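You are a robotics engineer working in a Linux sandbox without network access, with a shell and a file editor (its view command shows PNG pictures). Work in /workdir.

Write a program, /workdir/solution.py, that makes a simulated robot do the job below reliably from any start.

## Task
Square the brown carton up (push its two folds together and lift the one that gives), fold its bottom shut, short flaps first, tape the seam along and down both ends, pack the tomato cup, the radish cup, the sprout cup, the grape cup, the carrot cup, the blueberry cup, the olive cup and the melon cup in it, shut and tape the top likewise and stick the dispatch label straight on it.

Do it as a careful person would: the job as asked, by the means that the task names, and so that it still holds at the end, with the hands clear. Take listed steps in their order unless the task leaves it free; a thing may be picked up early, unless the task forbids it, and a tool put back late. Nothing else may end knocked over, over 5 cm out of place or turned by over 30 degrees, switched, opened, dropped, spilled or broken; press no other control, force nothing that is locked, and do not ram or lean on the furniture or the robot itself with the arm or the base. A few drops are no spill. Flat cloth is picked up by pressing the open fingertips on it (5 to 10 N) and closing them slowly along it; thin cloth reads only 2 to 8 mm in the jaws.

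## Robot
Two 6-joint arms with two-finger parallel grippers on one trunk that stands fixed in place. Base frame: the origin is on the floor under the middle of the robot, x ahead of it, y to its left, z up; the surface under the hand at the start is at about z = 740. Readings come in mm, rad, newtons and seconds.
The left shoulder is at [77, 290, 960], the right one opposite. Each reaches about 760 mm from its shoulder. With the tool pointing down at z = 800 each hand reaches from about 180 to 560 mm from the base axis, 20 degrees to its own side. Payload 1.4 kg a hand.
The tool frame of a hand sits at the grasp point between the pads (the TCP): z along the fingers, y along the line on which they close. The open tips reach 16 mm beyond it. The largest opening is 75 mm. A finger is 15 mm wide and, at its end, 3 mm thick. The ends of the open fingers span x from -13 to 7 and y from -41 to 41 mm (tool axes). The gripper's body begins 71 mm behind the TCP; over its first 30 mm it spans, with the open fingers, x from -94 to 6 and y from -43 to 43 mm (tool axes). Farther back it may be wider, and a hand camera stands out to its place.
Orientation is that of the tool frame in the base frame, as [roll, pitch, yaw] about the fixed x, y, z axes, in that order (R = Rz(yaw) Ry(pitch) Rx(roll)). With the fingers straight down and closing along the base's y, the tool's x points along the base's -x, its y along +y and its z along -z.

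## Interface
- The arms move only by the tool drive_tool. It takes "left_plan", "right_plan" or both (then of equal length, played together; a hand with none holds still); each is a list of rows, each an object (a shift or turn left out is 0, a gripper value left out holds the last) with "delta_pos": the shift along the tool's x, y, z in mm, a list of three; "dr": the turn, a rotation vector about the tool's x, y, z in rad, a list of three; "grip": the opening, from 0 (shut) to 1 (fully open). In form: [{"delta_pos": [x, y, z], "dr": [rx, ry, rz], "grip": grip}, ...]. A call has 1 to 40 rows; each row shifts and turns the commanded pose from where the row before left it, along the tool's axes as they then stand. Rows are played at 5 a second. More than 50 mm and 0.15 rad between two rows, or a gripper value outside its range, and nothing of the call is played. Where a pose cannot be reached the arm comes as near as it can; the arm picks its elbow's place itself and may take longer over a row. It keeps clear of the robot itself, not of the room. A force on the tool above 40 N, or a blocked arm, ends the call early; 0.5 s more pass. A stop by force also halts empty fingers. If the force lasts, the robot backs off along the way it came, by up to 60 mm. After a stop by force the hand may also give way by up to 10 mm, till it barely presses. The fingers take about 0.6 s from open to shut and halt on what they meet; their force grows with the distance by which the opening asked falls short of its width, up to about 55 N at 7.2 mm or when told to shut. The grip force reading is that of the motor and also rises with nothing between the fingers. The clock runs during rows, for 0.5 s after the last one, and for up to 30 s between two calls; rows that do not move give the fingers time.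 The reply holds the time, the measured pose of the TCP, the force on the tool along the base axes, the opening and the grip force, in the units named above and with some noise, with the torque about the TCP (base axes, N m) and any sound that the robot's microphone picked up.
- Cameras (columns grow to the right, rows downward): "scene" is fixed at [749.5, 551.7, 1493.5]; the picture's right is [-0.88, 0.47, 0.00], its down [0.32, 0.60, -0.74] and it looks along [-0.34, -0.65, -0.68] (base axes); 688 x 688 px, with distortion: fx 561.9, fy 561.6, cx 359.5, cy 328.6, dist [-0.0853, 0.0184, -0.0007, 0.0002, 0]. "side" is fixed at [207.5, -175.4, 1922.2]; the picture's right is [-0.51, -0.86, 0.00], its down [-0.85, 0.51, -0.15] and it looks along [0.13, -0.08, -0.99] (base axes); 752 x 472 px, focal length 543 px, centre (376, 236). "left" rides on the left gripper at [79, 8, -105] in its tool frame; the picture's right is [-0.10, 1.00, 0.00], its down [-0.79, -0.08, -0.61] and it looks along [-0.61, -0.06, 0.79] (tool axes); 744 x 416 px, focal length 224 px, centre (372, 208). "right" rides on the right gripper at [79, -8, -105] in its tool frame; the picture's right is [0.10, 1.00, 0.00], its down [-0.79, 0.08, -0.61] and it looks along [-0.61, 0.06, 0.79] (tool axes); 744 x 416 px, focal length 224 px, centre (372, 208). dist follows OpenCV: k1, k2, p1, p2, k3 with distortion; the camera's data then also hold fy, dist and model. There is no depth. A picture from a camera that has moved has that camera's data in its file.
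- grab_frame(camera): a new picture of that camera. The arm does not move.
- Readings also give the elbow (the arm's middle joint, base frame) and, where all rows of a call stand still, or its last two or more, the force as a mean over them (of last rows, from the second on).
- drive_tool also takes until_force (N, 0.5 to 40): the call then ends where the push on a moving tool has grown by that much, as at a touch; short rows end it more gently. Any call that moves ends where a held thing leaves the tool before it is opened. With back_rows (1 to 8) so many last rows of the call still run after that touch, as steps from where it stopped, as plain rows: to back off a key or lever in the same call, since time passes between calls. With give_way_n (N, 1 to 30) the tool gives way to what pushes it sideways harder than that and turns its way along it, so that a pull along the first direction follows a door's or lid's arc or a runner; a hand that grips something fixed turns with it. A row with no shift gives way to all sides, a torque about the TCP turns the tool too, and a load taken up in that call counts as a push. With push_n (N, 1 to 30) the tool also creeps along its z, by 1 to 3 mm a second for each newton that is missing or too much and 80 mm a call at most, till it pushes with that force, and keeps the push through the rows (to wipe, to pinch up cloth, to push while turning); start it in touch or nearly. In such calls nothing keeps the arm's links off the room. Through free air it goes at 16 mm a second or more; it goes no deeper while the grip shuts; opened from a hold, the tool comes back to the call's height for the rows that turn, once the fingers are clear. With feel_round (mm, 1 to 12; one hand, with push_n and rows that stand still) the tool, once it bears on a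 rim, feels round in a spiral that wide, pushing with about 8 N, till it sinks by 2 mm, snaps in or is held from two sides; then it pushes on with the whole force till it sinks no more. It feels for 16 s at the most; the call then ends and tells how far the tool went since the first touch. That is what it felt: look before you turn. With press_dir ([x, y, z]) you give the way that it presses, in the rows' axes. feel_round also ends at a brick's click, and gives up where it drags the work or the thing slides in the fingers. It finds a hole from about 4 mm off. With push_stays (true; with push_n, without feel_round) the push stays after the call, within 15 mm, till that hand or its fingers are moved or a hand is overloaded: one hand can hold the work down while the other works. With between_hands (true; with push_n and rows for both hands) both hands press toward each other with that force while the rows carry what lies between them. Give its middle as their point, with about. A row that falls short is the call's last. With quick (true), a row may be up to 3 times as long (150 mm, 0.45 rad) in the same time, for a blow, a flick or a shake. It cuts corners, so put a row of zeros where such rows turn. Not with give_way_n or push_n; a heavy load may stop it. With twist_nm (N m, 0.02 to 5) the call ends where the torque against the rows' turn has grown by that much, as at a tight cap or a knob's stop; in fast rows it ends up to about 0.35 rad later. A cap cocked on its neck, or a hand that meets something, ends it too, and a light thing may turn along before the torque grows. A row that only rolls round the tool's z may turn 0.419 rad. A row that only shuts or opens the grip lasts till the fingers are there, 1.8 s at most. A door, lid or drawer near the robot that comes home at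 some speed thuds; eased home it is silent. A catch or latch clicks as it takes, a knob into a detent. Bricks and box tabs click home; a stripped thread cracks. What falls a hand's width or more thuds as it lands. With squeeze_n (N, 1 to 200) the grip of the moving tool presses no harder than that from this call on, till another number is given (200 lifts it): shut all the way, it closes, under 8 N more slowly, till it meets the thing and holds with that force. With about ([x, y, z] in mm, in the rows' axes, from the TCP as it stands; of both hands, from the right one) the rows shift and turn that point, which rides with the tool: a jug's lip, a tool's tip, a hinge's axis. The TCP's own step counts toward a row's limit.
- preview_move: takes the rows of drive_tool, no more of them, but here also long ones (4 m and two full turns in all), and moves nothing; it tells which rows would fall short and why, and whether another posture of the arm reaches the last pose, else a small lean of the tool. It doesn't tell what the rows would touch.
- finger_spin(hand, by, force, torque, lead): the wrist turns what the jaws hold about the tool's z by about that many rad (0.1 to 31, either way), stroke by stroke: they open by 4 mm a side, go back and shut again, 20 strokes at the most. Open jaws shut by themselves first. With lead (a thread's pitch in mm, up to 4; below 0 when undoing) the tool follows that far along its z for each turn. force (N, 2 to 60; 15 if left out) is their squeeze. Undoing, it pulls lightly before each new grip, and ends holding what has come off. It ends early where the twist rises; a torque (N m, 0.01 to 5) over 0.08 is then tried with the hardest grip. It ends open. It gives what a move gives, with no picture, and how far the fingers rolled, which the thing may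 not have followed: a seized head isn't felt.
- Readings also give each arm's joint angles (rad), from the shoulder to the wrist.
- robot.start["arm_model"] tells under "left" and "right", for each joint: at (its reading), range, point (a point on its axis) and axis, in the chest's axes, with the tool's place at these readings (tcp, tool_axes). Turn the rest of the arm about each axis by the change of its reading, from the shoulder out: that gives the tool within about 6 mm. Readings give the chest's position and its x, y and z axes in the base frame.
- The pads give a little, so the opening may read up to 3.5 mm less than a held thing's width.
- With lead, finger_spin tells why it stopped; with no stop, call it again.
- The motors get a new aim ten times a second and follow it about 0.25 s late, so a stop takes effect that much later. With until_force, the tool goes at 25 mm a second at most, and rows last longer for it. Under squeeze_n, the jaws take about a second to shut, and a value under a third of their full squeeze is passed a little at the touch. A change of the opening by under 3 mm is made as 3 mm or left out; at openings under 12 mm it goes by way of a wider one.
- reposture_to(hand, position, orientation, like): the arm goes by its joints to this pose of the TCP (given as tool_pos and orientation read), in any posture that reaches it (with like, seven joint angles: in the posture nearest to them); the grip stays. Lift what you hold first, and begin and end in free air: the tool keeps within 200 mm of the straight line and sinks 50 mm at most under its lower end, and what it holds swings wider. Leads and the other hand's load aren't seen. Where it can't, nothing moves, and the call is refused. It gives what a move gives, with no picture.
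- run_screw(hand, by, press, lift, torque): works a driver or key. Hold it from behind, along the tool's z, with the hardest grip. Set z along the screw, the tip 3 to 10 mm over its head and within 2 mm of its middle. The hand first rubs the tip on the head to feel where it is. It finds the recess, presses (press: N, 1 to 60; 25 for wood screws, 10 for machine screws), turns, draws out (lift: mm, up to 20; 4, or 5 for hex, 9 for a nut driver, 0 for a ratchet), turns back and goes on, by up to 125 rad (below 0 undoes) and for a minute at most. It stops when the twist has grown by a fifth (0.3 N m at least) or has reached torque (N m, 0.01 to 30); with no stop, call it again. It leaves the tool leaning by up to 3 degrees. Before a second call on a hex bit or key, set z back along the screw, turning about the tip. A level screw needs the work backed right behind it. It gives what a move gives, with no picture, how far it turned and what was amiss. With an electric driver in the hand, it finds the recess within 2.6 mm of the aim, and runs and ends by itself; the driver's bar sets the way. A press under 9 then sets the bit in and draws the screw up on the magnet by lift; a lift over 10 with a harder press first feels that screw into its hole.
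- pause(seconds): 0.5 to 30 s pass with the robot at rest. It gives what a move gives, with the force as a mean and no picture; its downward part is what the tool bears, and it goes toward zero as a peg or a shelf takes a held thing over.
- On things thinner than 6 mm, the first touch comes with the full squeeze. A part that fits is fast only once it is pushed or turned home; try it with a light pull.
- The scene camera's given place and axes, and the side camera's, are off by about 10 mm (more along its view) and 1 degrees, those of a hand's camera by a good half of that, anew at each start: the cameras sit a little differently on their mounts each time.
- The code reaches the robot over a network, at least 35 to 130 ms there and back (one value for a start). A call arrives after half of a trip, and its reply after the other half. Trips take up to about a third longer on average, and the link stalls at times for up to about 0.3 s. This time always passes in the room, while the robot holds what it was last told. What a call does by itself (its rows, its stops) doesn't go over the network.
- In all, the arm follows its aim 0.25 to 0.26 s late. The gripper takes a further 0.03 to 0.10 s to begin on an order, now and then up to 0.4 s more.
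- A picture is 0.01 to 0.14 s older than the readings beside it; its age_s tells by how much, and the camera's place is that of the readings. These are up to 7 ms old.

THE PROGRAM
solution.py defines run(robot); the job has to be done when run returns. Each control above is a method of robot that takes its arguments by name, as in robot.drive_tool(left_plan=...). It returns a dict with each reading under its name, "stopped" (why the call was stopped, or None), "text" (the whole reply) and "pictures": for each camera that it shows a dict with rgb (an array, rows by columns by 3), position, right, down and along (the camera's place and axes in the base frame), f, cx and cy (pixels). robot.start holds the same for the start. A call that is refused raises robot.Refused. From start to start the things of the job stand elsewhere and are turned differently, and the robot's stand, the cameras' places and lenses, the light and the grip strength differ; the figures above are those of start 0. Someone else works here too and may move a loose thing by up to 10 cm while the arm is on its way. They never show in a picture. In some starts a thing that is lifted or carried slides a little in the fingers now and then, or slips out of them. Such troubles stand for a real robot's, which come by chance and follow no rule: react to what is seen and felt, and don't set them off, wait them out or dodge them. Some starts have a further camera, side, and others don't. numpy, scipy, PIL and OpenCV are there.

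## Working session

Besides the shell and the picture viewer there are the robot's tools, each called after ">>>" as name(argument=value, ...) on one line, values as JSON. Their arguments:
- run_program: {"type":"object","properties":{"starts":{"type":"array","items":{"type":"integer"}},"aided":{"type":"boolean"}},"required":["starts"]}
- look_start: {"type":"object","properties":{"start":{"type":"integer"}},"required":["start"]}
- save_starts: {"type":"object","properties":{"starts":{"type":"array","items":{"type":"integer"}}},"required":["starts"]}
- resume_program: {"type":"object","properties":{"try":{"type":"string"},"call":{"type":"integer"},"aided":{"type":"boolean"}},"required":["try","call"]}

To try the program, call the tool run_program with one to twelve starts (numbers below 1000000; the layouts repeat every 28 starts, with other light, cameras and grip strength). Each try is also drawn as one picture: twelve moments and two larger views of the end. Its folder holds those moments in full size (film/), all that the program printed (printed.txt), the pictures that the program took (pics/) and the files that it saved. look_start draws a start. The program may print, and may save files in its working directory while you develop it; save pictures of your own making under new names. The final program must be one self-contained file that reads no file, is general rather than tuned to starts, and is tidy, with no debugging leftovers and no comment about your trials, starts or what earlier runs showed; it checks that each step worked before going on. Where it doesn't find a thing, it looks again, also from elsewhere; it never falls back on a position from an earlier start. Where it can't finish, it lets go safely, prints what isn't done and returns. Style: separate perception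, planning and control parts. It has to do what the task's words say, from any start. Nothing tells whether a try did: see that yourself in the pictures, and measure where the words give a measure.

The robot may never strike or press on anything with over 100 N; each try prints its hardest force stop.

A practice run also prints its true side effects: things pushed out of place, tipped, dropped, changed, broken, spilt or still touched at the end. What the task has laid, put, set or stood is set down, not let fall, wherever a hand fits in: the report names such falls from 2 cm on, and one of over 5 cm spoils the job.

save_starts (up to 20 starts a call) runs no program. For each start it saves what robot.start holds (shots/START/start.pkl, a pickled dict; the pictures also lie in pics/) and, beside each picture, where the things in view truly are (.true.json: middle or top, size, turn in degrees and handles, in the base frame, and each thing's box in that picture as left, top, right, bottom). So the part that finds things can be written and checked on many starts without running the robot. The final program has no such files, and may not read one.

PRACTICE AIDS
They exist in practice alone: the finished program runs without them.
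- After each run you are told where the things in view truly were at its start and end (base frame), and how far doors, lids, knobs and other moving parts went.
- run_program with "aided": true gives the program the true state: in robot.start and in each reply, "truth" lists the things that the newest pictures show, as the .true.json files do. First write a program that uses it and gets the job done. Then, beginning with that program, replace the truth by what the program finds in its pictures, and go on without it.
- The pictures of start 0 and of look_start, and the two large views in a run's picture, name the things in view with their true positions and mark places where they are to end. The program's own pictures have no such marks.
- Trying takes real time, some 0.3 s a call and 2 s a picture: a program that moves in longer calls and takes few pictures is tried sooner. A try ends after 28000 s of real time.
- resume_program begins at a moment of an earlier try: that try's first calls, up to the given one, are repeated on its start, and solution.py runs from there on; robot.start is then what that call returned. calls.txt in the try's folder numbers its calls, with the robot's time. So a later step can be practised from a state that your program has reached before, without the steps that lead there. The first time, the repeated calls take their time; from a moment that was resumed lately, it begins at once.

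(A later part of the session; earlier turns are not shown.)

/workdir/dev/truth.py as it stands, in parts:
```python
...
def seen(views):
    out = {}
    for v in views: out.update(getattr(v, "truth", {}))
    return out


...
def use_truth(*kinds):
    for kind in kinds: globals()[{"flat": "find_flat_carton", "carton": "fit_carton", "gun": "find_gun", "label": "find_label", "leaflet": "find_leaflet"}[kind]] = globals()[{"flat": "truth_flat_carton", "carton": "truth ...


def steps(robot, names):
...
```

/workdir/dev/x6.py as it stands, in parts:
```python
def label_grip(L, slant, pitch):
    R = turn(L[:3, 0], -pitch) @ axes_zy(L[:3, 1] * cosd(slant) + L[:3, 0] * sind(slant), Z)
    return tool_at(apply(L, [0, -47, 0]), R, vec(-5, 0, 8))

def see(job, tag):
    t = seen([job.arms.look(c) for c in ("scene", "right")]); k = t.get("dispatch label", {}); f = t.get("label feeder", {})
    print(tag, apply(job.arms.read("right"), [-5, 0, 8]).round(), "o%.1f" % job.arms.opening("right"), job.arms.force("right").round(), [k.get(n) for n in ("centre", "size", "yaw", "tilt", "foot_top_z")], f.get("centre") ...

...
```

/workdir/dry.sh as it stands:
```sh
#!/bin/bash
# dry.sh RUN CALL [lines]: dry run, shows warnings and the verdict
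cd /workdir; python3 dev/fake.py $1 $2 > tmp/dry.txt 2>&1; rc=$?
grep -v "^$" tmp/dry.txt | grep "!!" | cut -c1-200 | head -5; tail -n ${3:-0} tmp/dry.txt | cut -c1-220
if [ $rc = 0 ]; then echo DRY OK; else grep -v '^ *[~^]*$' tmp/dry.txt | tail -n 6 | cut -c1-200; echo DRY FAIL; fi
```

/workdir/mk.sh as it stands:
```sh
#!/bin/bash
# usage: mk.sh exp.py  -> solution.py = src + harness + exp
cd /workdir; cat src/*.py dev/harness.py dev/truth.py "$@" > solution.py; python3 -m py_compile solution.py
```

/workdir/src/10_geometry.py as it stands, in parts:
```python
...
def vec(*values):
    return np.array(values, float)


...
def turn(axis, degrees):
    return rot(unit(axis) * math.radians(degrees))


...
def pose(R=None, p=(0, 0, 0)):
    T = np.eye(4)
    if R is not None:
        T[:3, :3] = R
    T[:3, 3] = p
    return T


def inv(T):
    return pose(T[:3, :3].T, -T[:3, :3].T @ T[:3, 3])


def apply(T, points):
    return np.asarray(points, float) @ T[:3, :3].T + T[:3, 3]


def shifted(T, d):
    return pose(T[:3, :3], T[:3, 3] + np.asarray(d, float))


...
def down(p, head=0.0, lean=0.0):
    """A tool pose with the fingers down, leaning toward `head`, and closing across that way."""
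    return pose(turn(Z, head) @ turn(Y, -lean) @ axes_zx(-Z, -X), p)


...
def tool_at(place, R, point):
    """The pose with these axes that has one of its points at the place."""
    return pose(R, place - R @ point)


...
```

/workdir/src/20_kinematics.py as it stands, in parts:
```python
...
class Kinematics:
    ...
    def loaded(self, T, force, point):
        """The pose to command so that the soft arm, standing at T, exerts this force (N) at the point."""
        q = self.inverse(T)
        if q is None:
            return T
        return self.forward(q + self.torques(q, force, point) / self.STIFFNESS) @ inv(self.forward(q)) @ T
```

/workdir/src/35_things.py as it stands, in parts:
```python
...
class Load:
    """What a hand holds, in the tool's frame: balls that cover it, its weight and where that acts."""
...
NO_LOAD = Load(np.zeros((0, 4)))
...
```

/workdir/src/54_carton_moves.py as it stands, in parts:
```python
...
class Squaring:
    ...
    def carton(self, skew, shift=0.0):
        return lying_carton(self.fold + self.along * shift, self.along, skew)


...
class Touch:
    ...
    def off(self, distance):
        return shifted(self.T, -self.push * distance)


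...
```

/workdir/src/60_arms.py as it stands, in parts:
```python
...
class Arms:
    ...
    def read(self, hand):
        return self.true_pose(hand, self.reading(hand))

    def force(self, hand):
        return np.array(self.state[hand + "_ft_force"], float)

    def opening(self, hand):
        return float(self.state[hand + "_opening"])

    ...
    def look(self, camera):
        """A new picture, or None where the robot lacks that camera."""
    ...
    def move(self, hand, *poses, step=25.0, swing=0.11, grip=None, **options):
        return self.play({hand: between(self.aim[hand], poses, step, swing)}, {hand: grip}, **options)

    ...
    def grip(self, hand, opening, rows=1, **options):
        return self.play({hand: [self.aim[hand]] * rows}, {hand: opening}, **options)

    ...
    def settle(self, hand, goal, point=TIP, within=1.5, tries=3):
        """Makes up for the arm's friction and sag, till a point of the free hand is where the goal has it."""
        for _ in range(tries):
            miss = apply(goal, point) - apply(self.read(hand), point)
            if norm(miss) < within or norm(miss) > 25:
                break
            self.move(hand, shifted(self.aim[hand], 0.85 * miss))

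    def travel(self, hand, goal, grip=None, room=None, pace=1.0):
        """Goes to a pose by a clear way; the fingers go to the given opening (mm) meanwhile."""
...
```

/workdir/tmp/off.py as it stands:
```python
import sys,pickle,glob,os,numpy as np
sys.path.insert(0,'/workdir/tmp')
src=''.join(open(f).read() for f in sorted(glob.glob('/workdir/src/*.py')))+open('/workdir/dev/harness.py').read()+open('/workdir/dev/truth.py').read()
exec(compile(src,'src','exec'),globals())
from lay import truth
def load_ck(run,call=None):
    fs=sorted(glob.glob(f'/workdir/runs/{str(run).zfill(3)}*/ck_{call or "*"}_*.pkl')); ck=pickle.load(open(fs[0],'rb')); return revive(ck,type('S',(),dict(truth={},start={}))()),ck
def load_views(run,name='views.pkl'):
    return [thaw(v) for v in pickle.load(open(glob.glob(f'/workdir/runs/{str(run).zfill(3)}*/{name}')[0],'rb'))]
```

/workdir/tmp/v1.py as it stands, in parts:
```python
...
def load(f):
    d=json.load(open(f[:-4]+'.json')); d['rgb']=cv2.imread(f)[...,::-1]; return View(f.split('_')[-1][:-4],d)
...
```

View /workdir/tmp/m.png

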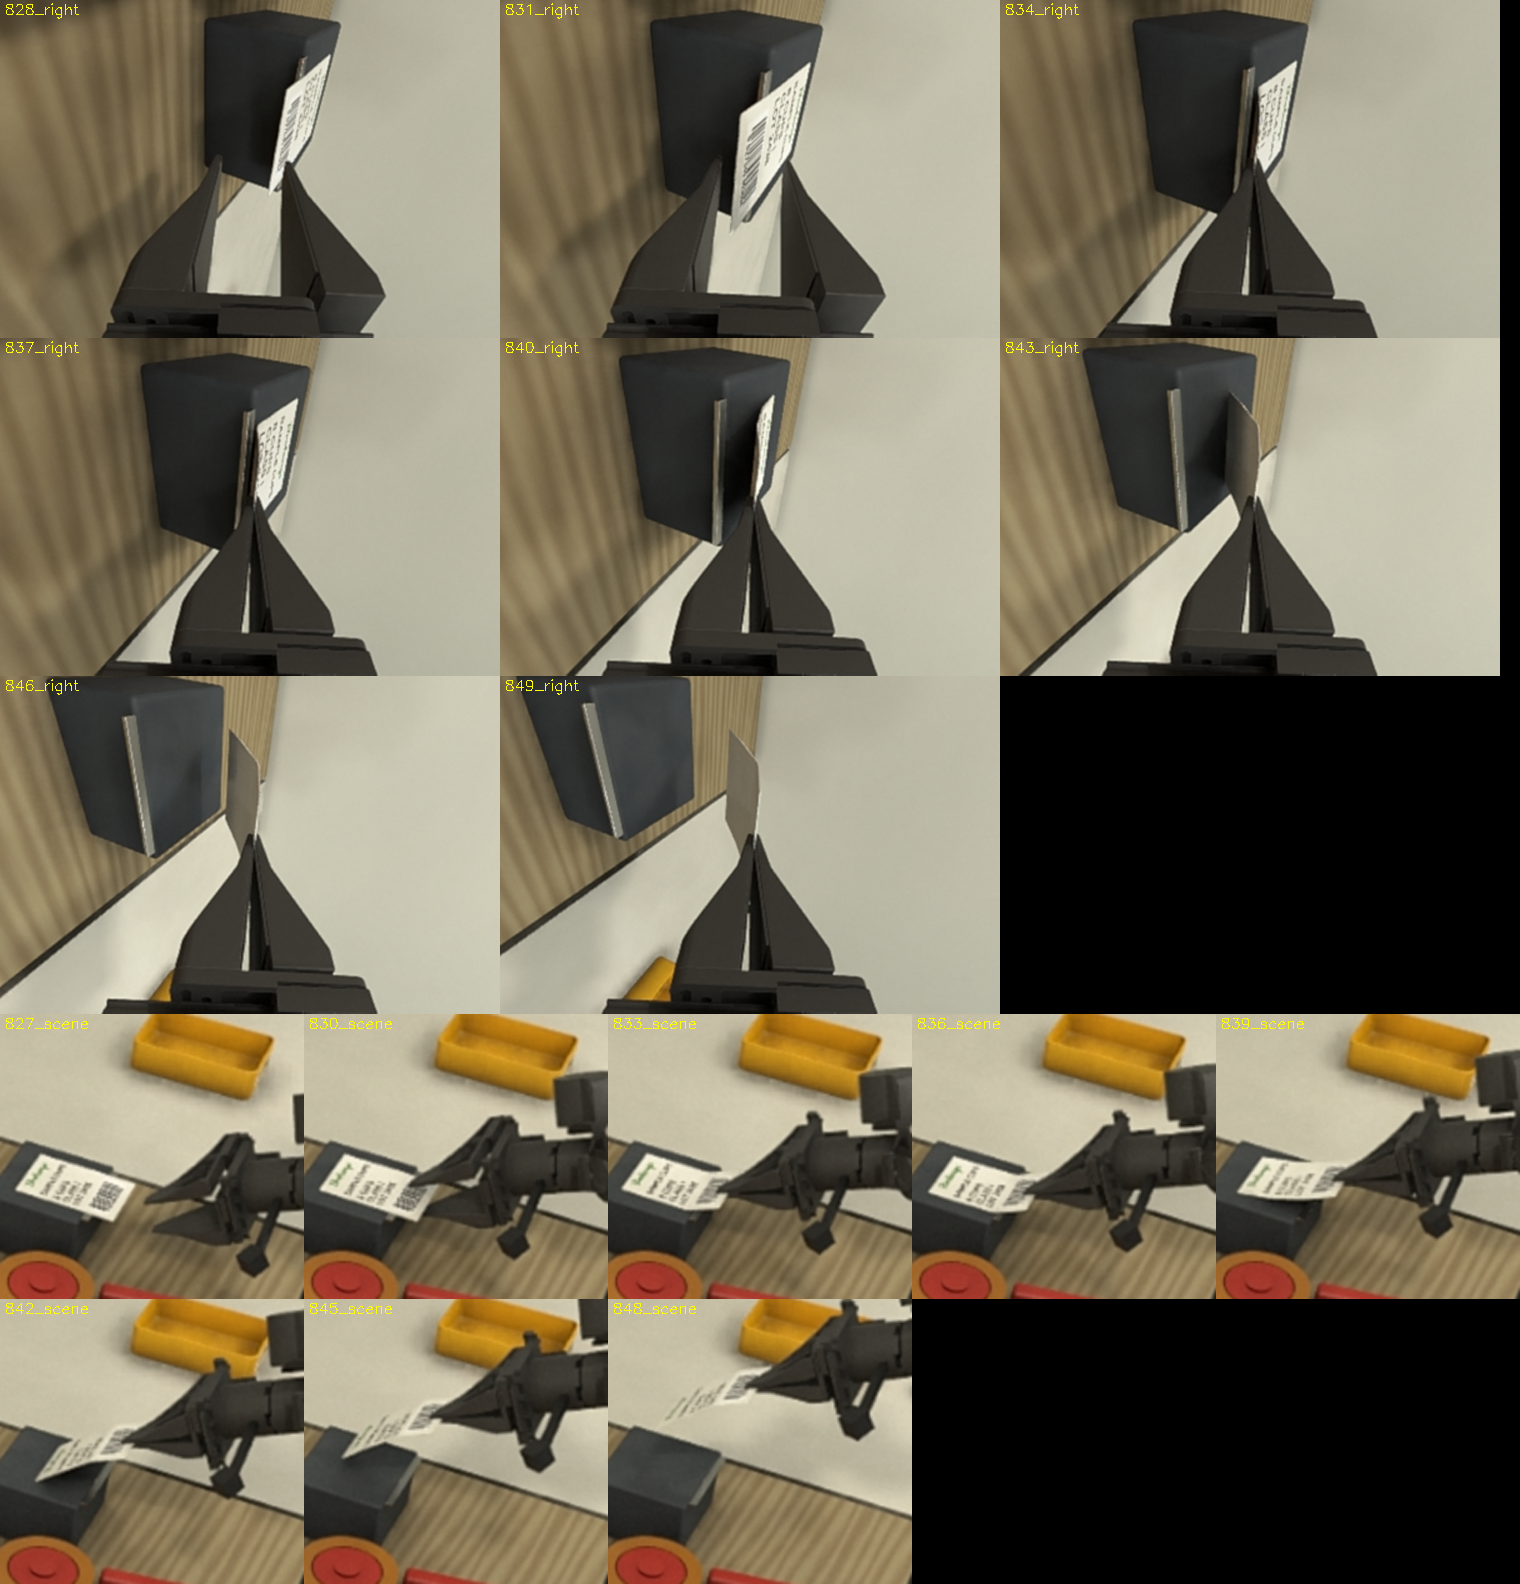

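```bash
cd /workdir && grep -v look runs/090_start11/trace.txt | cut -c1-120
```

```text
756 1384.8 run:2424         R[ 408 -471  816] e[-3 -1 -2] a1 F[ 0 -1  2] o33.8 
757 1385.7 run:2424         R[ 410 -470  818] e[-3 -1 -2] a1 F[-1  0 -4] o33.8 
760 1387.6 run:2425         R[ 456 -471  824] e[-2 -2  4] a1 F[-2  1  2] o33.8 
763 1389.2 run:2426         R[ 458 -471  830] e[ 0 -2 10] a2 F[-3  0  6] o0.2 
766 1390.7 run:2429         R[ 453 -470  834] e[-2 -1  2] a1 F[ 2 -2 -1] o0.2 
769 1392.3 run:2429         R[ 450 -471  851] e[-3 -1  1] a1 F[ 4 -1 -4] o0.2 
772 1394.4 run:2429         R[ 449 -469  882] e[-4  0  2] a1 F[ 1  0 -3] o0.2 
775 1396.5 run:2429         R[ 450 -470  912] e[-4 -1  2] a1 F[ 1 -1 -3] o0.2 
778 1399.2 run:2429         R[ 443 -470  951] e[-5 -1  1] a1 F[ 1  0 -3] o0.2 
```

```bash
cd /workdir && python3 - <<'EOF'
s=open('dev/x6.py').read()
a=s.index('def see(')
s=s[:a]+'''def see(job, tag, C):
    t = seen([job.arms.look(c) for c in ("scene", "right")]); k = t.get("dispatch label", {})
    print(tag, apply(inv(C), apply(job.arms.read("right"), [-5, 0, 8])).round(), "o%.1f" % job.arms.opening("right"), job.arms.force("right").round(), apply(inv(C), k["centre"]).round() if k else "", [k.get(n) for n in ("yaw", "tilt", "foot_top_z")], t.get("brown carton", {}).get("centre"), job.arms.heard)

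def wiper(C, x, y, force, kin):
    place = apply(C, [x, y, 0]); R = down(place, -35, 48)[:3, :3]
    return kin.loaded(tool_at(place, R, vec(2, 0, 16)), -Z * force, place)

def run(robot):
    use_truth("flat", "carton", "gun", "label", "leaflet")
    spy, job = steps(robot, ["label_held"]); arms = job.arms
    c = job.eyes.carton(); C = c.T @ pose(turn(Z, 90), [0, 46, 50])
    def at(y, z): return label_grip(C @ pose(None, [0, y - 3, z]), 0, 25)
    arms.load["right"] = Load(np.array([[-5, 10, 60, 40.]]))
    arms.travel("right", at(17, 110)); arms.load["right"] = NO_LOAD
    arms.move("right", at(17, 75), step=10); arms.settle("right", at(17, 75)); see(job, "above", C)
    for y, z in ((14, 55), (8, 40), (2, 22), (0, 9)):
        arms.move("right", at(y, z), step=5); see(job, "lower", C)
    kin = arms.kin["left"]
    arms.travel("left", shifted(wiper(C, 0, 30, 0, kin), Z * 40), grip=0)
    arms.move("left", wiper(C, 0, 30, 0, kin), wiper(C, 0, 30, 6, kin), step=8); see(job, "pressed", C)
    arms.move("left", wiper(C, 0, 52, 6, kin), wiper(C, 0, -5, 6, kin), step=8); see(job, "wiped", C)
    arms.move("right", at(0, 13), grip=9); arms.grip("right", 9, 2); see(job, "open", C)
    arms.move("right", at(-12, 13), step=4); see(job, "back", C)
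    arms.move("right", at(-40, 18), step=6); see(job, "back", C)
    arms.move("right", at(-90, 60))
    arms.move("left", wiper(C, 0, -54, 6, kin), step=8); arms.move("left", shifted(wiper(C, 0, -54, 0, kin), Z * 60)); see(job, "done", C)
'''
open('dev/x6.py','w').write(s)
EOF
./mk.sh dev/x6.py;./dry.sh 090 780 0
```

```text
816 1425.4 run:2440         R[ 482 -230  904] e[0 0 0] a0 F[0 0 0] o9.0 !! right margin -0.11 q=[-0.18, 1.13, 0.81, 1.64, 0.46, -0.54]
DRY OK
```

```bash
cd /workdir && sed -i 's/arms.move("right", at(-90, 60))/arms.move("right", at(-45, 50)); arms.park("right")/' dev/x6.py && ./mk.sh dev/x6.py;./dry.sh 090 780 0
```

```text
DRY OK
```

>>> resume_program(try="090_start11", call=780, aided=true)

```text
start 11: the program ran to its end; ended at 1440 s after 42 calls; force stops 0; side effects: none; picture: runs/091_start11/film.png
truly, at the start (base frame, mm): brown carton middle [435.0, 65.0, 742.0], turned -90.0 degrees; tomato cup middle [408.0, 251.0, 770.0], turned 72.0 degrees; brown carton inside top [393.0, 65.0, 828.0], turned -90.0 degrees; radish cup middle [323.0, -532.0, 770.0], turned 174.0 degrees; sprout cup middle [404.0, 373.0, 770.0], turned 97.0 degrees; grape cup middle [504.0, 273.0, 770.0], turned 157.0 degrees; carrot cup middle [660.0, 352.0, 770.0], turned 110.0 degrees; blueberry cup middle [569.0, 384.0, 770.0], turned 164.0 degrees; olive cup middle [620.0, 210.0, 770.0], turned -94.0 degrees; melon cup middle [778.0, 278.0, 770.0], turned -145.0 degrees; dispatch label middle [510.0, -475.0, 815.0], turned -90.0 degrees; brown carton back bottom flap middle [344.0, -105.0, 752.0], turned to 0.0 degrees (shut 90.0, open 0.0); brown carton front bottom flap middle [344.0, 65.0, 742.0], turned to 0.0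 degrees (shut 90.0, open 0.0); brown carton left bottom flap middle [348.0, 105.0, 749.0], turned to 0.0 degrees (shut 90.0, open 0.0); brown carton back wall middle [435.0, -105.0, 752.0], turned to 178.0 degrees (shut 90.0, open 0.0); brown carton left wall middle [435.0, 105.0, 749.0], turned to 2.0 degrees (shut 90.0, open 0.0)
truly, at the end (base frame, mm): brown carton middle [512.0, -81.0, 790.0], turned -87.0 degrees; grape cup middle [500.0, 350.0, 764.0], turned 174.0 degrees; carrot cup middle [428.0, 229.0, 764.0], turned 42.0 degrees; dispatch label middle [464.0, -83.0, 840.0], turned 3.0 degrees; brown carton front top flap middle [469.0, -84.0, 838.0], turned to 90.1 degrees (shut 90.0, open 0.0); brown carton right top flap middle [431.0, -169.0, 834.0], turned to 89.8 degrees (shut 90.0, open 0.0); brown carton back top flap middle [382.0, -87.0, 838.0], turned to 90.0 degrees (shut 90.0, open 0.0); brown carton left top flap middle [420.0, -2.0, 834.0], turned to 89.8 degrees (shut 90.0, open 0.0); brown carton back wall middle [339.0, -89.0, 790.0], turned to 89.4 degrees (shut 90.0, open 0.0); brown carton left wall middle [418.0, 41.0, 790.0], turned to 90.6 degrees (shut 90.0, open 0.0); red tape gun middle [454.0, -342.0, 769.0], turned 10.0 degrees; leaflet middle [824.0, -20.0, 873.0], turned -90.0 degrees; label feeder middle [536.0, -475.0, 777.0], turned -90.0 degrees; key fob middle [305.0, -895.0, 748.0], turned -78.0 degrees
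truly, parts that move: brown carton back bottom flap turns from 90 (shut) to 0 (open) degrees: 0 at the start, 0 to 0 on the way, 0 at the end; brown carton front bottom flap turns from 90 (shut) to 0 (open) degrees: 0 at the start, 0 to 0 on the way, 0 at the end; brown carton left bottom flap turns from 90 (shut) to 0 (open) degrees: 0 at the start, 0 to 0 on the way, 0 at the end; brown carton back wall turns from 90 (shut) to 0 (open) degrees: 178 at the start, 89.4 to 178 on the way, 89.4 at the end; brown carton left wall turns from 90 (shut) to 0 (open) degrees: 2 at the start, 2 to 90.6 on the way, 90.6 at the end; brown carton right wall turns from 90 (shut) to 0 (open) degrees: 90.6 at the start, 90.6 to 90.6 on the way, 90.6 at the end; brown carton right top flap turns from 90 (shut) to 0 (open) degrees: 90 at the start, 89.8 to 90 on the way, 89.8 at the end; brown carton back top flap turns from 90 (shut) to 0 (open) degrees: 90.3 at the start, 90 to 90.3 on the way, 90 at the end
   carton at [426. -85. 790.] yaw -86 pitch -0 roll -0 skew 89 up [90, 90, 90, 90] low [90, 93, 90, 90]
above [ -0. -33.  74.] o0.2 [-7.  2.  0.] [-1.  7. 44.] [3.0, 39, [850.0, 918.0]] [513.0, -80.0, 790.0] 
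lower [ -5. -37.  57.] o0.2 [0. 0. 1.] [-6.  7. 30.] [4.0, 34, [840.0, 900.0]] [513.0, -80.0, 790.0] 
lower [ -5. -44.  42.] o0.2 [-5.  2.  2.] [-7.  4. 22.] [4.0, 23, [840.0, 884.0]] [513.0, -80.0, 790.0] 
lower [ -5. -48.  24.] o0.2 [-4.  2.  2.] [-7.  2. 13.] [4.0, 13, [840.0, 867.0]] [513.0, -80.0, 790.0] 
lower [ -5. -50.  14.] o0.2 [2. 1. 1.] [-7.  1.  8.] [4.0, 0, [840.0, 856.0]] [512.0, -81.0, 790.0] 
pressed [ -5. -51.  14.] o0.2 [2. 0. 1.] [-8.  1.  8.] [3.0, 0, [840.0, 856.0]] [512.0, -81.0, 790.0] 
wiped [ -5. -51.  14.] o0.2 [1. 1. 1.] [-8.  0.  8.] [3.0, 0, [840.0, 856.0]] [512.0, -81.0, 790.0] 
open [ -5. -50.  15.] o10.3 [ 4. -1. -3.] [-8.  0.  5.] [3.0, 0, [840.0, 851.0]] [512.0, -81.0, 790.0] 
back [ -4. -62.  17.] o10.3 [-7.  3.  0.] [-8. -1.  4.] [3.0, 0, [840.0, 849.0]] [512.0, -81.0, 790.0] 
back [ -3. -90.  21.] o10.3 [-5.  4.  2.] [-8. -1.  1.] [3.0, 0, [840.0, 843.0]] [512.0, -81.0, 790.0] 
done [-376. -462.  137.] o10.3 [-0. -2.  1.] [-8. -1. -0.] [3.0, 0, [840.0, 841.0]] [512.0, -81.0, 790.0]
```

```bash
cd /workdir && python3 mont.py 91 scene 4 2.3 1: 370,270,530,420; python3 - <<'EOF'
exec(open('/workdir/tmp/off.py').read())
EOF
grep -v look runs/091_start11/trace.txt | cut -c1-120 | tail -14
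```

```text
runs/091_start11 11 (1035, 1472, 3)
791 1409.2 run:2432         R[ 465 -133  885] e[-5 -2  2] a1 F[-5  2  2] o0.2 
794 1410.9 run:2432         R[ 466 -138  868] e[-5 -1  3] a0 F[-4  2  2] o0.2 
797 1412.3 run:2432         R[ 466 -140  857] e[-5 -1  5] a0 F[2 1 1] o0.2 
800 1418.7 run:2434         L[465 -42 895] e[4 4 3] a0 F[-5  3  2] o0.0 
801 1421.1 run:2435         L[466 -43 854] e[18 -9 19] a5 F[-1 -1  8] o0.0 
804 1424.1 run:2436         L[467 -79 854] e[ 17 -10  19] a5 F[0 0 6] o0.0 
807 1425.8 run:2437         R[ 466 -140  858] e[-5 -1  1] a1 F[ 4 -1 -2] o10.3 
808 1426.9 run:2437         R[ 466 -140  858] e[-5 -1  2] a1 F[ 4 -1 -3] o10.3 
811 1428.4 run:2438         R[ 468 -151  860] e[-4  0  3] a1 F[-7  3  0] o10.3 
814 1430.2 run:2439         R[ 470 -179  864] e[-3  0  3] a1 F[-5  4  2] o10.3 
817 1431.6 run:2440         R[ 469 -183  894] e[-5  1  1] a0 F[-2  0 -3] o10.3 
818 1435.9 park:1493        R[ 126 -562  983] e[-4 -1 -2] a1 F[ 0 -4  2] o10.3 
819 1437.9 run:2441         L[ 471 -127  853] e[ 16 -10  20] a5 F[-4  6  8] o0.0 
820 1439.4 run:2441         L[ 472 -127  913] e[5 2 1] a0 F[-2  3 -2] o0.0 
```

View /workdir/tmp/m.png

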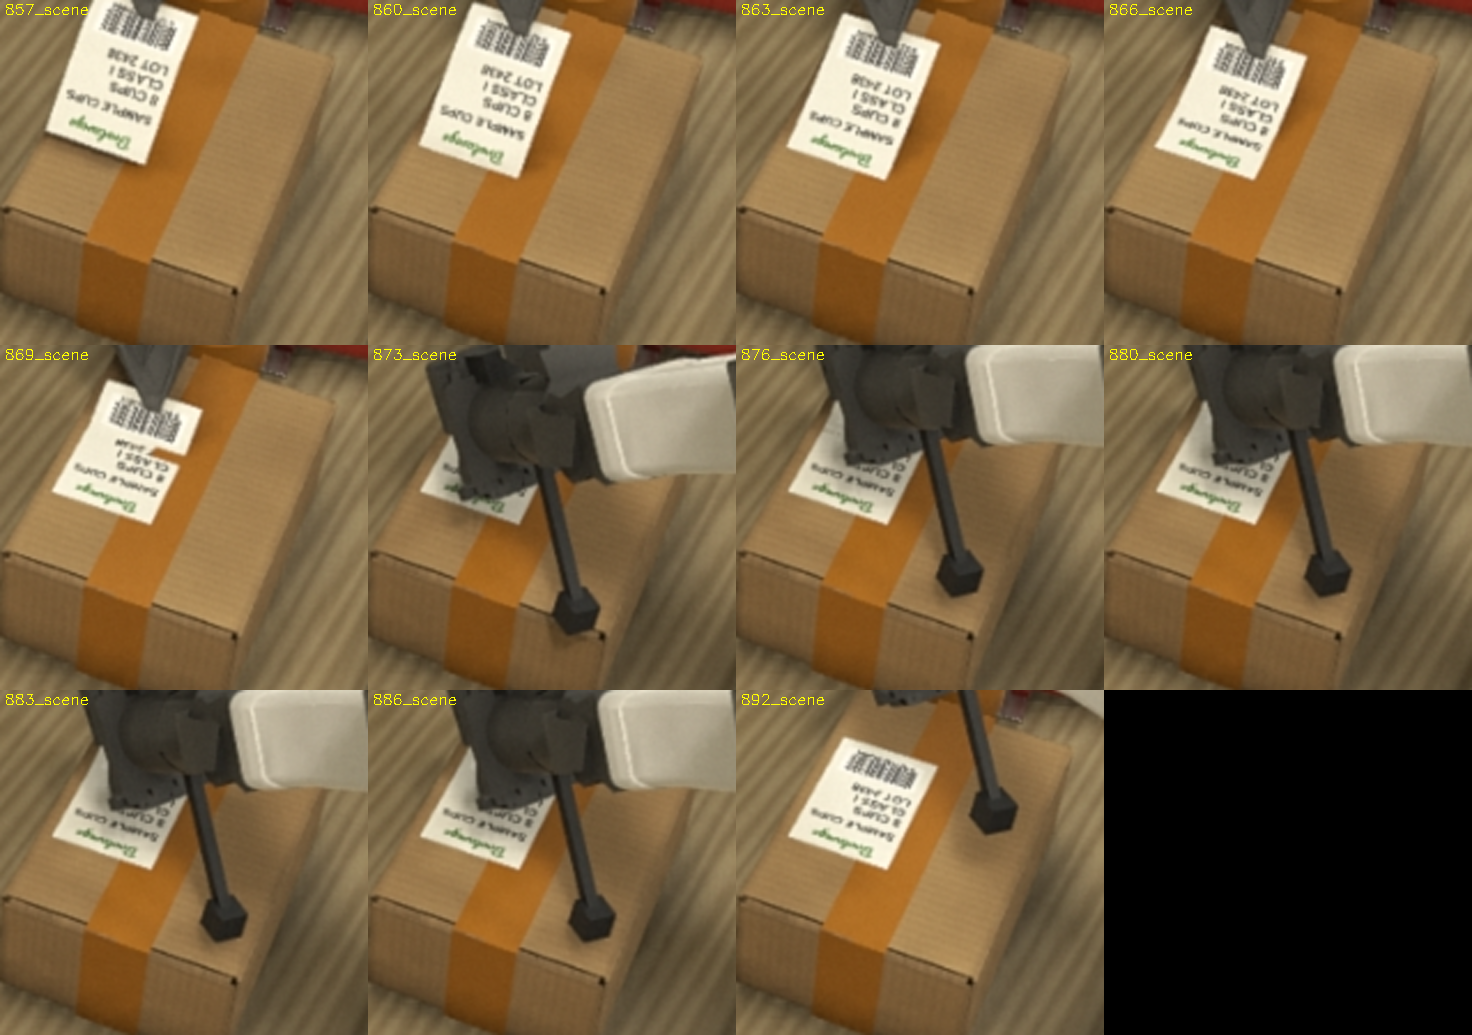

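```bash
cd /workdir; cat src/40_views.py src/70_job.py; sed -n 100,167p src/50_paths.py
```

```text
# ===================================================== perception: pictures

class View:
    """A picture, with the lens and the pose of the camera that took it."""

    def __init__(self, camera, picture):
        self.camera = camera
        self.rgb = np.asarray(picture["rgb"], np.float32)
        self.rgb *= 200 / max(float(np.percentile(self.rgb[::4, ::4], 98)), 5.0)
        self.focal = vec(picture["f"], picture.get("fy", picture["f"]))
        self.centre = vec(picture["cx"], picture["cy"])
        self.dist = np.array(picture.get("dist", np.zeros(5)), float)
        self.T = self.given = pose(axes_zx(picture["along"], picture["right"]), picture["position"])
        self.joints = self.torques = self.mount = None
        self.robot = np.zeros((0, 4))

    @property
    def eye(self):
        return self.T[:3, 3]

    def project(self, points, T=None):
        """The pixels of points; those behind the camera or far off its axis land outside the picture."""
        T = self.T if T is None else T
        local = (np.asarray(points, float) - T[:3, 3]) @ T[:3, :3]
        depth = np.maximum(local[..., 2], 1e-3)
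        x, y = np.clip(local[..., 0] / depth, -3, 3), np.clip(local[..., 1] / depth, -3, 3)
        if self.dist.any():
            k1, k2, p1, p2, k3 = self.dist
            r = x * x + y * y
            s = 1 + r * (k1 + r * (k2 + r * k3))
            x, y = x * s + 2 * p1 * x * y + p2 * (r + 2 * x * x), y * s + p1 * (r + 2 * y * y) + 2 * p2 * x * y
        return np.stack([x, y], -1) * self.focal + self.centre

    def on_plane(self, pixel, height):
        """Where the ray through a pixel meets a level plane."""
        K = np.array([[self.focal[0], 0, self.centre[0]], [0, self.focal[1], self.centre[1]], [0, 0, 1]])
        xy = cv2.undistortPoints(np.array(pixel, float).reshape(1, 1, 2), K, self.dist).ravel()
        ray = self.T[:3, :3] @ np.append(xy, 1)
        return self.eye + ray * (height - self.eye[2]) / ray[2]

    def inside(self, pixels, margin=2.0):
        size = vec(*self.rgb.shape[1::-1])
        return ((pixels > margin) & (pixels < size - margin)).all(-1)

    def at(self, pixels, image=None):
        """The picture's values at pixels, an array of any shape."""
        image = self.rgb if image is None else image
        rows = pixels.reshape(-1, pixels.shape[-2] if pixels.ndim > 2 else 1, 2).astype(np.float32) - 0.5
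        values = cv2.remap(image, rows, None, cv2.INTER_LINEAR, borderMode=cv2.BORDER_REPLICATE)
        return values.reshape(pixels.shape[:-1] + image.shape[2:])

    def grain(self, points):
        """The mm that a pixel covers at points of a level plane, in its coarser direction."""
        ray = np.asarray(points, float) - self.eye
        return np.abs(ray @ self.T[:3, 2]) / self.focal[0] * np.linalg.norm(ray, axis=-1) / np.maximum(-ray[..., 2], 1)


def plane_grid(low, high, step, height):
    x, y = np.meshgrid(np.arange(low[0], high[0], step), np.arange(low[1], high[1], step), indexing="ij")
    return np.stack([x, y, np.full_like(x, height)], -1).astype(float)


def disc(radius):
    return cv2.getStructuringElement(cv2.MORPH_ELLIPSE, (2 * radius + 1, 2 * radius + 1))


def peaks(score, least, radius, count):
    """The places of the highest local maxima of a map."""
    found = np.argwhere((score >= cv2.dilate(score, disc(radius))) & (score > least))
    return sorted(map(tuple, found), key=lambda at: -score[at])[:count]


# ------------------------------------------------------------------ the lids

STICKER_RADIUS = 19.4
LID_COLOURS = {"tomato": (0.66, 0.22, 0.18), "radish": (0.84, 0.44, 0.58), "sprout": (0.27, 0.51, 0.25),
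               "grape": (0.36, 0.23, 0.43), "carrot": (0.84, 0.49, 0.22), "blueberry": (0.23, 0.34, 0.59),
               "olive": (0.19, 0.18, 0.17), "melon": (0.87, 0.73, 0.27)}


def sticker_outline(view, white, centre):
    """Fits the rim of a lid's white sticker near a guess: its middle, and the ring's colours against the white."""
    angles = np.linspace(0, 2 * math.pi, 36, endpoint=False)
    rays, radii = np.column_stack([np.cos(angles), np.sin(angles), 0 * angles]), np.arange(0, 31, 0.5)
    waves = np.column_stack([np.ones(36), rays[:, :2], np.cos(2 * angles), np.sin(2 * angles)])
    rim, weights = np.full(36, STICKER_RADIUS), np.ones(36)
    for _ in range(3):
        pixels = view.project(centre + rays[:, None] * (radii[None, :, None] * rim[:, None, None] / STICKER_RADIUS))
        if not view.inside(pixels[:, :52], 0.5).all():
            return None
        profile = view.at(pixels, white)
        paper = np.percentile(profile[:, 10:36], 80)
        dark = 42 + profile[:, 42:54].argmin(1)
        level = (paper + np.median(profile[np.arange(36), dark])) / 2
        bright = (profile > level) & (np.arange(len(radii)) < dark[:, None])
        last = np.where(bright, np.arange(len(radii)), 0).max(1)
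        a, b = profile[np.arange(36), last], profile[np.arange(36), last + 1]
        found = (last + np.clip((a - level) / np.maximum(a - b, 1e-3), 0, 1)) * 0.5 * rim / STICKER_RADIUS
        for _ in range(5):
            shape = np.linalg.lstsq(waves * weights[:, None], found * weights, rcond=None)[0]
            misses = found - waves @ shape
            weights = 1 / np.sqrt(1 + (misses / 0.5) ** 2)
        centre, rim = centre + vec(shape[1], shape[2], 0), shape[0] + waves[:, 3:] @ shape[3:]
        if not 15 < shape[0] < 26 or norm(shape[3:]) > 2.6:
            return None
    if np.percentile(np.abs(misses), 85) > 0.35 + 0.22 * view.grain(centre):
        return None
    colours = view.at(view.project(centre + rays[:, None] * (rim[:, None] * vec(0.3, 0.5, 0.65, 0.8, 1.2))[..., None]))
    paper = colours[:, :4].reshape(-1, 3)
    paper = paper[paper.min(1) >= np.percentile(paper.min(1), 60)].mean(0)
    if paper.min() < 0.7 * paper.max():
        return None
    return centre, colours[:, 4] / paper, shape[0]


def lid_name(ring):
    """The cup whose lid has this ring of colours, or None. Blur and gloss mix some white into them."""
    colour = np.median(ring, axis=0)
    shade = np.clip(ring @ colour / (colour @ colour), 0.65, 1.45)
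    if np.percentile(np.linalg.norm(ring - np.outer(shade, colour), axis=1), 80) > 0.15:
        return None
    misses = {name: min(norm(colour - (np.array(c) * (1 - haze) + haze)) + 0.1 * haze for haze in (-0.1, 0, 0.1, 0.2, 0.3))
              for name, c in LID_COLOURS.items()}
    name = min(misses, key=misses.get)
    return name if misses[name] < 0.17 else None


def find_lids(view, height=TABLE + CUP_HEIGHT, low=(-50, -900), high=(950, 750)):
    """The middles of the upright cups' lids that a picture shows at a height, by name."""
    grid, white = plane_grid(low, high, 2.0, height), view.rgb.min(2)
    pixels = view.project(grid)
    plain = view.at(pixels, white)
    unlettered = cv2.morphologyEx(plain, cv2.MORPH_CLOSE, disc(3))
    steps = []
    for way in map(heading, range(0, 360, 30)):
        inner, outer = (np.roll(image, np.round(-way[:2] * cells).astype(int), (0, 1))
                        for image, cells in ((unlettered, 6.5), (plain, 12)))
        steps.append((np.minimum(inner, unlettered) - outer) / (unlettered + 15))
    score = np.min(steps, axis=0) * (view.inside(pixels) & (view.grain(grid) < 5.0))
    lids = {}
    for at in peaks(cv2.blur(score.astype(np.float32), (3, 3)), 0.1, 10, 24):
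        outline = sticker_outline(view, white, grid[at])
        name = outline and lid_name(outline[1])
        if name and name not in lids:
            lids[name] = outline[0]
    return lids


def locate_lid(view, name, guess, reach=20.0):
    """The middle of a known lid near a guess, or None. This also works in shade and from far aside."""
    rays = np.array([heading(way) for way in range(0, 360, 18)])
    places = plane_grid(guess[:2] - reach, guess[:2] + reach, 1.25, guess[2]).reshape(-1, 1, 3)
    pixels = [view.project(places + rays * radius) for radius in (8, 16.5, 22.7)]
    middle, inner, ring = map(view.at, pixels)
    paper = np.percentile(np.concatenate([middle, inner], axis=1), 75, axis=1, keepdims=True) + 1
    ring, misses = ring / paper, []
    for haze in (-0.1, 0.05, 0.2):
        colour = np.array(LID_COLOURS[name]) * (1 - haze) + haze
        shade = np.clip(ring @ colour / (colour @ colour), 0.6, 1.35)
        misses.append(np.minimum(np.linalg.norm(ring - shade[..., None] * colour, axis=2), 0.4).mean(1))
    misfit = np.min(misses, axis=0) + np.minimum(np.linalg.norm(inner / paper - 1, axis=2), 0.5).mean(1) * 0.5 \
        + np.maximum(0, 0.72 - paper.min(2) / paper.max(2))[:, 0] + ~view.inside(pixels[2]).all(1)
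    if misfit.min() > 0.34:
        return None
    return np.average(places[:, 0], axis=0, weights=np.maximum(0, misfit.min() + 0.04 - misfit))


# ======================================================== control: looking

class Eyes:
    """Takes the cameras to where they see a thing, and keeps the world up to date."""

    def __init__(self, arms):
        self.arms, self.world = arms, arms.world

    def fixed_views(self):
        return [view for view in map(self.arms.look, ("scene", "side")) if view]

    def hand_view(self, hand, points, eye):
        arms = self.arms
        for seed in (1, 2):
            try:
                arms.travel(hand, plan_view(arms.kin[hand], hand, arms.room(hand), arms.tool_balls(hand), points, eye,
                                            arms.joints(hand), seed))
                break
            except Trouble:
                continue
        return arms.look(hand)

    def view_from_side(self, hand, points, distance):
        middle = np.mean(points, axis=0)
        return self.hand_view(hand, points, middle + unit([-0.3, 0.55 * SIDE[hand], 0.78]) * distance)

    def calibrate(self):
        arms, calibration = self.arms, self.arms.calibration
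        self.world.leaflet = [box(pose(None, [880, 0, 860]), [260, 900, 150])]
        for hand in HANDS:
            arms.park(hand)
        for view in self.fixed_views():
            calibration.add(view)
        for hand in HANDS:
            done = []
            for side, count in ((1, 3), (1, 6), (-1, 3)):
                self.world.cups = {name: p - Z * CUP_HEIGHT for name, p in calibration.lids.items()}
                lids = np.array([p for p in calibration.lids.values() if (p[1] > -130) == (side > 0)])
                if len(lids) == 0 or (hand, side) == ("left", -1):
                    continue
                stops = plan_survey(arms.kin[hand], hand, arms.room(hand), arms.tool_balls(hand), lids, count, done, len(done))
                while stops:
                    q = stops.pop(int(np.argmin(np.linalg.norm(np.array(stops) - arms.joints(hand), axis=1))))
                    arms.travel(hand, arms.kin[hand].forward(q))
                    calibration.add(arms.look(hand))
                    done.append(q)
                calibration.solve()
                arms.recalibrated()
            arms.park(hand)
        calibration.refine()
        arms.recalibrated()
        self.world.cups = {name: p - Z * CUP_HEIGHT for name, p in calibration.lids.items()}

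    def survey(self):
        self.calibrate()
        world, views = self.world, self.arms.calibration.views
        world.carton, world.gun, world.label = find_flat_carton(views), find_gun(views), find_label(views)
        world.leaflet = find_leaflet(views, world)
        world.outline_table()

    def carton(self, *hands):
        points = corners(self.world.carton.shapes())
        views = [self.view_from_side(hand, points[::5], 400) for hand in hands]
        self.world.carton = fit_carton(views + self.fixed_views(), self.world.carton)
        return self.world.carton

    def gun(self):
        view = self.view_from_side("right", apply(self.world.gun, GUN_BALLS[:, :3]), 330)
        self.world.gun = find_gun([view], self.world.gun)
        return self.world.gun

    def note_cups(self, view, *names):
        """Takes from a picture the places of the named cups on the table, and of others that have been moved."""
        cups, found = self.world.cups, find_lids(view)
        for name, lid in found.items():
            if name in cups and name not in self.world.packed and (name in names or norm(flat(lid - cups[name])) > 5):
                cups[name] = lid - Z * CUP_HEIGHT
        return found

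    def cup(self, hand, name):
        lid = self.world.cups[name] + Z * CUP_HEIGHT
        eye = lid + unit(flat(self.arms.kin[hand].base - lid)) * 130 + Z * 250
        self.note_cups(self.hand_view(hand, lid, eye), name)
        return self.world.cups[name]

    def contents(self, hand):
        """Looks into the carton from above. Gives the names of the cups that stand in it."""
        world, floor = self.world, apply(self.world.carton.T, Z * FLOOR)
        view = self.hand_view(hand, apply(world.carton.T, [[x, y, 60] for x in (-110, 110) for y in (-70, 70)]), floor + Z * 400)
        world.carton = fit_carton([view] + self.fixed_views(), world.carton)
        lids = {name: locate_lid(view, name, world.cups[name] + Z * CUP_HEIGHT, 30) for name in world.packed}
        world.cups.update({name: lid - Z * CUP_HEIGHT for name, lid in lids.items() if lid is not None})
        return [name for name, lid in lids.items() if lid is not None]


def camera_mount(hand):
    return pose(axes_zx([-0.61, -0.06 * SIDE[hand], 0.79], [-0.10 * SIDE[hand], 1, 0]), CAMERA_IN_TOOL[hand])


def in_sight(camera, points, balls):
    """Which points a hand's camera has well inside its picture, with none of the balls in between."""
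    local = apply(inv(camera), points)
    u, v = (local[:, :2] / np.maximum(local[:, 2:], 20)).T
    apart = np.linalg.norm(balls[:, :3] - camera[:3, 3], axis=1) > 50
    return (np.abs(u) < 1.4) & (np.abs(v) < 0.78) & ~screened(camera[:3, 3], points, balls[apart] + vec(0, 0, 0, 4))


def plan_survey(kin, hand, room, tool_balls, lids, count, done, seed=0):
    """Postures, as unlike each other and those `done` as may be, from which the hand's camera sees the lids."""
    random, mount, least = np.random.default_rng(seed), camera_mount(hand), min(len(lids), 4)
    candidates = []
    for attempt in range(6000):
        middle = lids[random.integers(len(lids))] * 0.4 + lids.mean(0) * 0.6
        rise = random.uniform(35, 85)
        eye = middle + (heading(random.uniform(0, 360)) * cosd(rise) + Z * sind(rise)) * random.uniform(190, 520)
        R = axes_zx(middle - eye, heading(random.uniform(0, 360))) @ turn(X, -random.uniform(10, 32)) \
            @ turn(Y, random.uniform(-35, 35))
        q = kin.inverse(pose(R, eye) @ inv(mount))
        if kin.margin(q) < 0.2 or q[2] > 2.45 or kin.weight_on(q)[1] < 2:
            continue
        balls = arm_balls(kin, q, tool_balls)
        rays = lids - eye
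        sharp = (rays @ R[:, 2]) * np.linalg.norm(rays, axis=1) / np.maximum(-rays[:, 2], 1) < 720
        seen = int((in_sight(pose(R, eye), lids, balls) & sharp).sum())
        if seen >= least - attempt // 2500 and seen and room.clearance(balls) > 55:
            candidates.append((q, seen))
            if len(candidates) >= 25 * count:
                break
    chosen = []
    while candidates and len(chosen) < count:
        taken = np.array(done + chosen or [kin.q0])
        best = max(range(len(candidates)),
                   key=lambda k: np.linalg.norm(taken - candidates[k][0], axis=1).min() * math.sqrt(candidates[k][1]))
        chosen.append(candidates.pop(best)[0])
    return chosen


def plan_view(kin, hand, room, tool_balls, points, eye, near=None, seed=1):
    """A tool pose from which the hand's camera, about at `eye`, has the points in the free part of its picture."""
    points, mount = np.atleast_2d(points), camera_mount(hand)
    span = norm(eye - points.mean(0))

    def cost(q):
        balls = arm_balls(kin, q, tool_balls)
        camera = kin.forward(q) @ mount
        local = apply(inv(camera), points)
        u, v = (local[:, :2] / np.maximum(local[:, 2:], 20)).T
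        outside = max(0, np.abs(u).max() - 1.3) + max(0, v.max() + 0.1) + max(0, -0.8 - v.min())
        tight = max(0, 1 - kin.margin(q) / 0.25) + 2 * max(0, 1 - room.clearance(balls) / 45)
        away = 0 if near is None else 0.04 * norm(q - near)
        return 3 * outside + 2 * tight + norm(camera[:3, 3] - eye) / span + 0.1 * abs(u.mean()) + away

    seeds = [kin.q0] + ([] if near is None else [near])
    look = unit(points.mean(0) - eye)
    for roll in range(0, 360, 30):
        R = turn(look, roll) @ axes_zx(look, cross(look, vec(0.3, 0.5, 0.8))) @ turn(X, -25)
        q = kin.inverse(pose(R, eye) @ inv(mount))
        if q is not None:
            seeds.append(np.clip(q, kin.low + 0.2, kin.high - 0.2))
    q, _ = minimise(cost, seeds, [0.2] * 6, rounds=30, seed=seed)
    return kin.forward(q)
```

```bash
cd /workdir && cat src/42_calibration.py; sed -n 1,58p dev/truth.py; ls runs/*/rec_carton* | wc -l; ls runs/*/rec_gun* | wc -l; ls runs/*/views.pkl
```

```text
# -------------------------------------------------- the arms' and cameras' errors

class Calibration:
    """Finds the errors of both arms and of all cameras from the same lids, seen in many postures."""

    ARM_USUAL = vec(0, 0.2, 0, 0, 0, 0, 0, -0.8, 0, 0, 0, 0, 0, 0, 0, 0, 0, 0, 0)
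    ARM_SPREAD = vec(1.3, 0.5, 0.4, 3.5, 3.5, 3.5, 0.25, 0.5, 1.0, 1.0, 1.0, 0.1, 0.3, 0.45, 0.45, 0.45, 3, 3, 6)
    CAMERA_SPREAD = vec(0.9, 0.9, 0.9, 8, 8, 14)

    def __init__(self, nominal):
        self.nominal, self.kin = nominal, dict(nominal)
        self.errors = {hand: self.ARM_USUAL.copy() for hand in HANDS}
        self.views, self.sightings, self.lids = [], [], {}

    def camera_pose(self, view, errors=None, kin=None):
        errors = (errors or self.errors).get(view.camera, np.zeros(6))
        fault = pose(rot(np.radians(errors[-6:-3])), errors[-3:])
        if view.camera not in HANDS:
            return view.given @ fault
        arm = (kin or self.kin)[view.camera]
        return arm.forward(view.joints + arm.flex * view.torques) @ view.mount @ fault

    def add(self, view):
        self.errors.setdefault(view.camera, np.zeros(6))
        self.views.append(view)
        self.sightings.append(self.sight(view))

    def sight(self, view):
        lids = find_lids(view)
        for name, place in lids.items():
            self.lids.setdefault(name, place)
        return {name: view.project(place) for name, place in lids.items()}

    def misses(self, errors, lids, only=None):
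        """The pixels by which the sightings (of one camera, or of all) miss the lids."""
        kin = {hand: self.nominal[hand].corrected(errors[hand]) for hand in HANDS if only in (None, hand)}
        return [view.project([lids[name] for name in seen], self.camera_pose(view, errors, kin)) - list(seen.values())
                if seen and only in (None, view.camera) else np.zeros((len(seen), 2))
                for view, seen in zip(self.views, self.sightings)]

    def solve(self):
        """Gauss-Newton steps, ever less tolerant of sightings that do not fit. Gives the usual miss in pixels."""
        cameras, names = list(self.errors), list(self.lids)
        spread = np.concatenate([self.ARM_SPREAD if c in HANDS else self.CAMERA_SPREAD for c in cameras]
                                + [np.full(2 * len(names), 300.0)])
        usual = np.concatenate([self.ARM_USUAL if c in HANDS else np.zeros(6) for c in cameras]
                               + [self.lids[name][:2] for name in names])
        x = np.concatenate([self.errors[c] for c in cameras] + [self.lids[name][:2] for name in names])
        owners = [c for c in cameras for _ in self.errors[c]] + [None] * (2 * len(names))

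        def unpack(x):
            *parts, rest = np.split(x, np.cumsum([len(self.errors[c]) for c in cameras]))
            return dict(zip(cameras, parts)), {n: np.append(p, TABLE + CUP_HEIGHT) for n, p in zip(names, rest.reshape(-1, 2))}

        def residuals(x, only=None):
            return np.vstack(self.misses(*unpack(x), only)).ravel()

        for tolerance in (40, 15, 6, 2.5, 1.2, 1.0, 1.0):
            plain = {only: residuals(x, only) for only in set(owners)}
            J = np.column_stack([(residuals(x + 0.01 * e, only) - plain[only]) / 0.01
                                 for e, only in zip(np.eye(len(x)), owners)])
            sizes = np.linalg.norm(plain[None].reshape(-1, 2), axis=1)
            weights = np.repeat(1 / (1 + (sizes / tolerance) ** 2), 2) / max(0.35, tolerance / 4) ** 2
            x = x - np.linalg.solve(J.T * weights @ J + np.diag(spread ** -2),
                                    J.T @ (weights * plain[None]) + (x - usual) / spread ** 2)
        self.errors, self.lids = unpack(x)
        self.kin = {hand: self.nominal[hand].corrected(self.errors[hand]) for hand in HANDS}
        for view in self.views:
            view.T = self.camera_pose(view)
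        return float(np.median(np.linalg.norm(residuals(x).reshape(-1, 2), axis=1)))

    def refine(self):
        """Finds the lids anew with the cameras' better poses, and solves again."""
        self.solve()
        self.sightings = [self.sight(view) for view in self.views]
        return self.solve()

    def support(self, hand):
        """How many sightings of this hand's camera fit the solution."""
        return sum(int((np.linalg.norm(miss, axis=1) < 1.5).sum())
                   for view, miss in zip(self.views, self.misses(self.errors, self.lids)) if view.camera == hand)


# ------------------------------------------------------------- dev: perception by truth
DEV = {}
_look = Arms.look
def look_with_truth(self, camera):
    v = _look(self, camera)
    if v: v.truth = dict(self.robot.fresh)
    return v
Arms.look = look_with_truth


def seen(views):
    out = {}
    for v in views: out.update(getattr(v, "truth", {}))
    return out


def record(kind, views, belief, truth):
    spy = DEV["spy"]
    if spy.dry: return
    keep = []
    for v in views:
        w = copy.copy(v); w.rgb = np.clip(v.rgb, 0, 255).round().astype(np.uint8); keep.append(w)
    pickle.dump(pickle_free(dict(views=keep, belief=belief, truth=truth)), open("rec_%s_%03d.pkl" % (kind, spy.calls), "wb"))


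def true_carton(t, belief):
    """The carton that fits the truth best; `belief` tells which way up it is."""
    best = None
    for over in (0, 1):
        sides = dict(left="left", right="right", near="back" if over else "front", far="front" if over else "back")
        ends = ("top", "bottom") if over else ("bottom", "top")
        c0 = belief.but()
        for s, n in sides.items():
            for d, e in zip((c0.upper, c0.lower), ends):
                k = t.get("brown carton %s %s flap" % (n, e))
                if k: d[s] = k["now"]
        def model(x): return c0.but(pose(rot(np.radians(x[3:6])) @ c0.T[:3, :3], c0.T[:3, 3] + x[:3]), c0.skew + x[6])
        def res(x):
            c = model(x); out = [x * 0.02]
            for s, n in sides.items():
                k = t.get("brown carton" if n == "front" else "brown carton %s wall" % n)
                if k:
                    out.append(c.wall(s)[0][:3, 3] - k["centre"])
                    if n == "front": out.append([wrap(bearing(c.T[:3, 0]) - k["yaw"]) * 2])
                    else:
                        a = 180 - k["now"] if n == "back" else k["now"]; out.append([((180 - a if over else a) - c.skew) * 2])
                for up, e in zip((True, False), ends):
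                    k = t.get("brown carton %s %s flap" % (n, e))
                    if k: out.append(apply(c.flap(s, upper=up), Z * FLAP / 2) - k["centre"])
            return np.concatenate(out)
        r = least_squares(res, np.zeros(7), loss="soft_l1", f_scale=3)
        value = r.cost + norm(r.x[3:6]) / 2
        if best is None or value < best[0]: best = value, model(r.x)
    return best[1]


46
8
runs/071_start11/views.pkl
```

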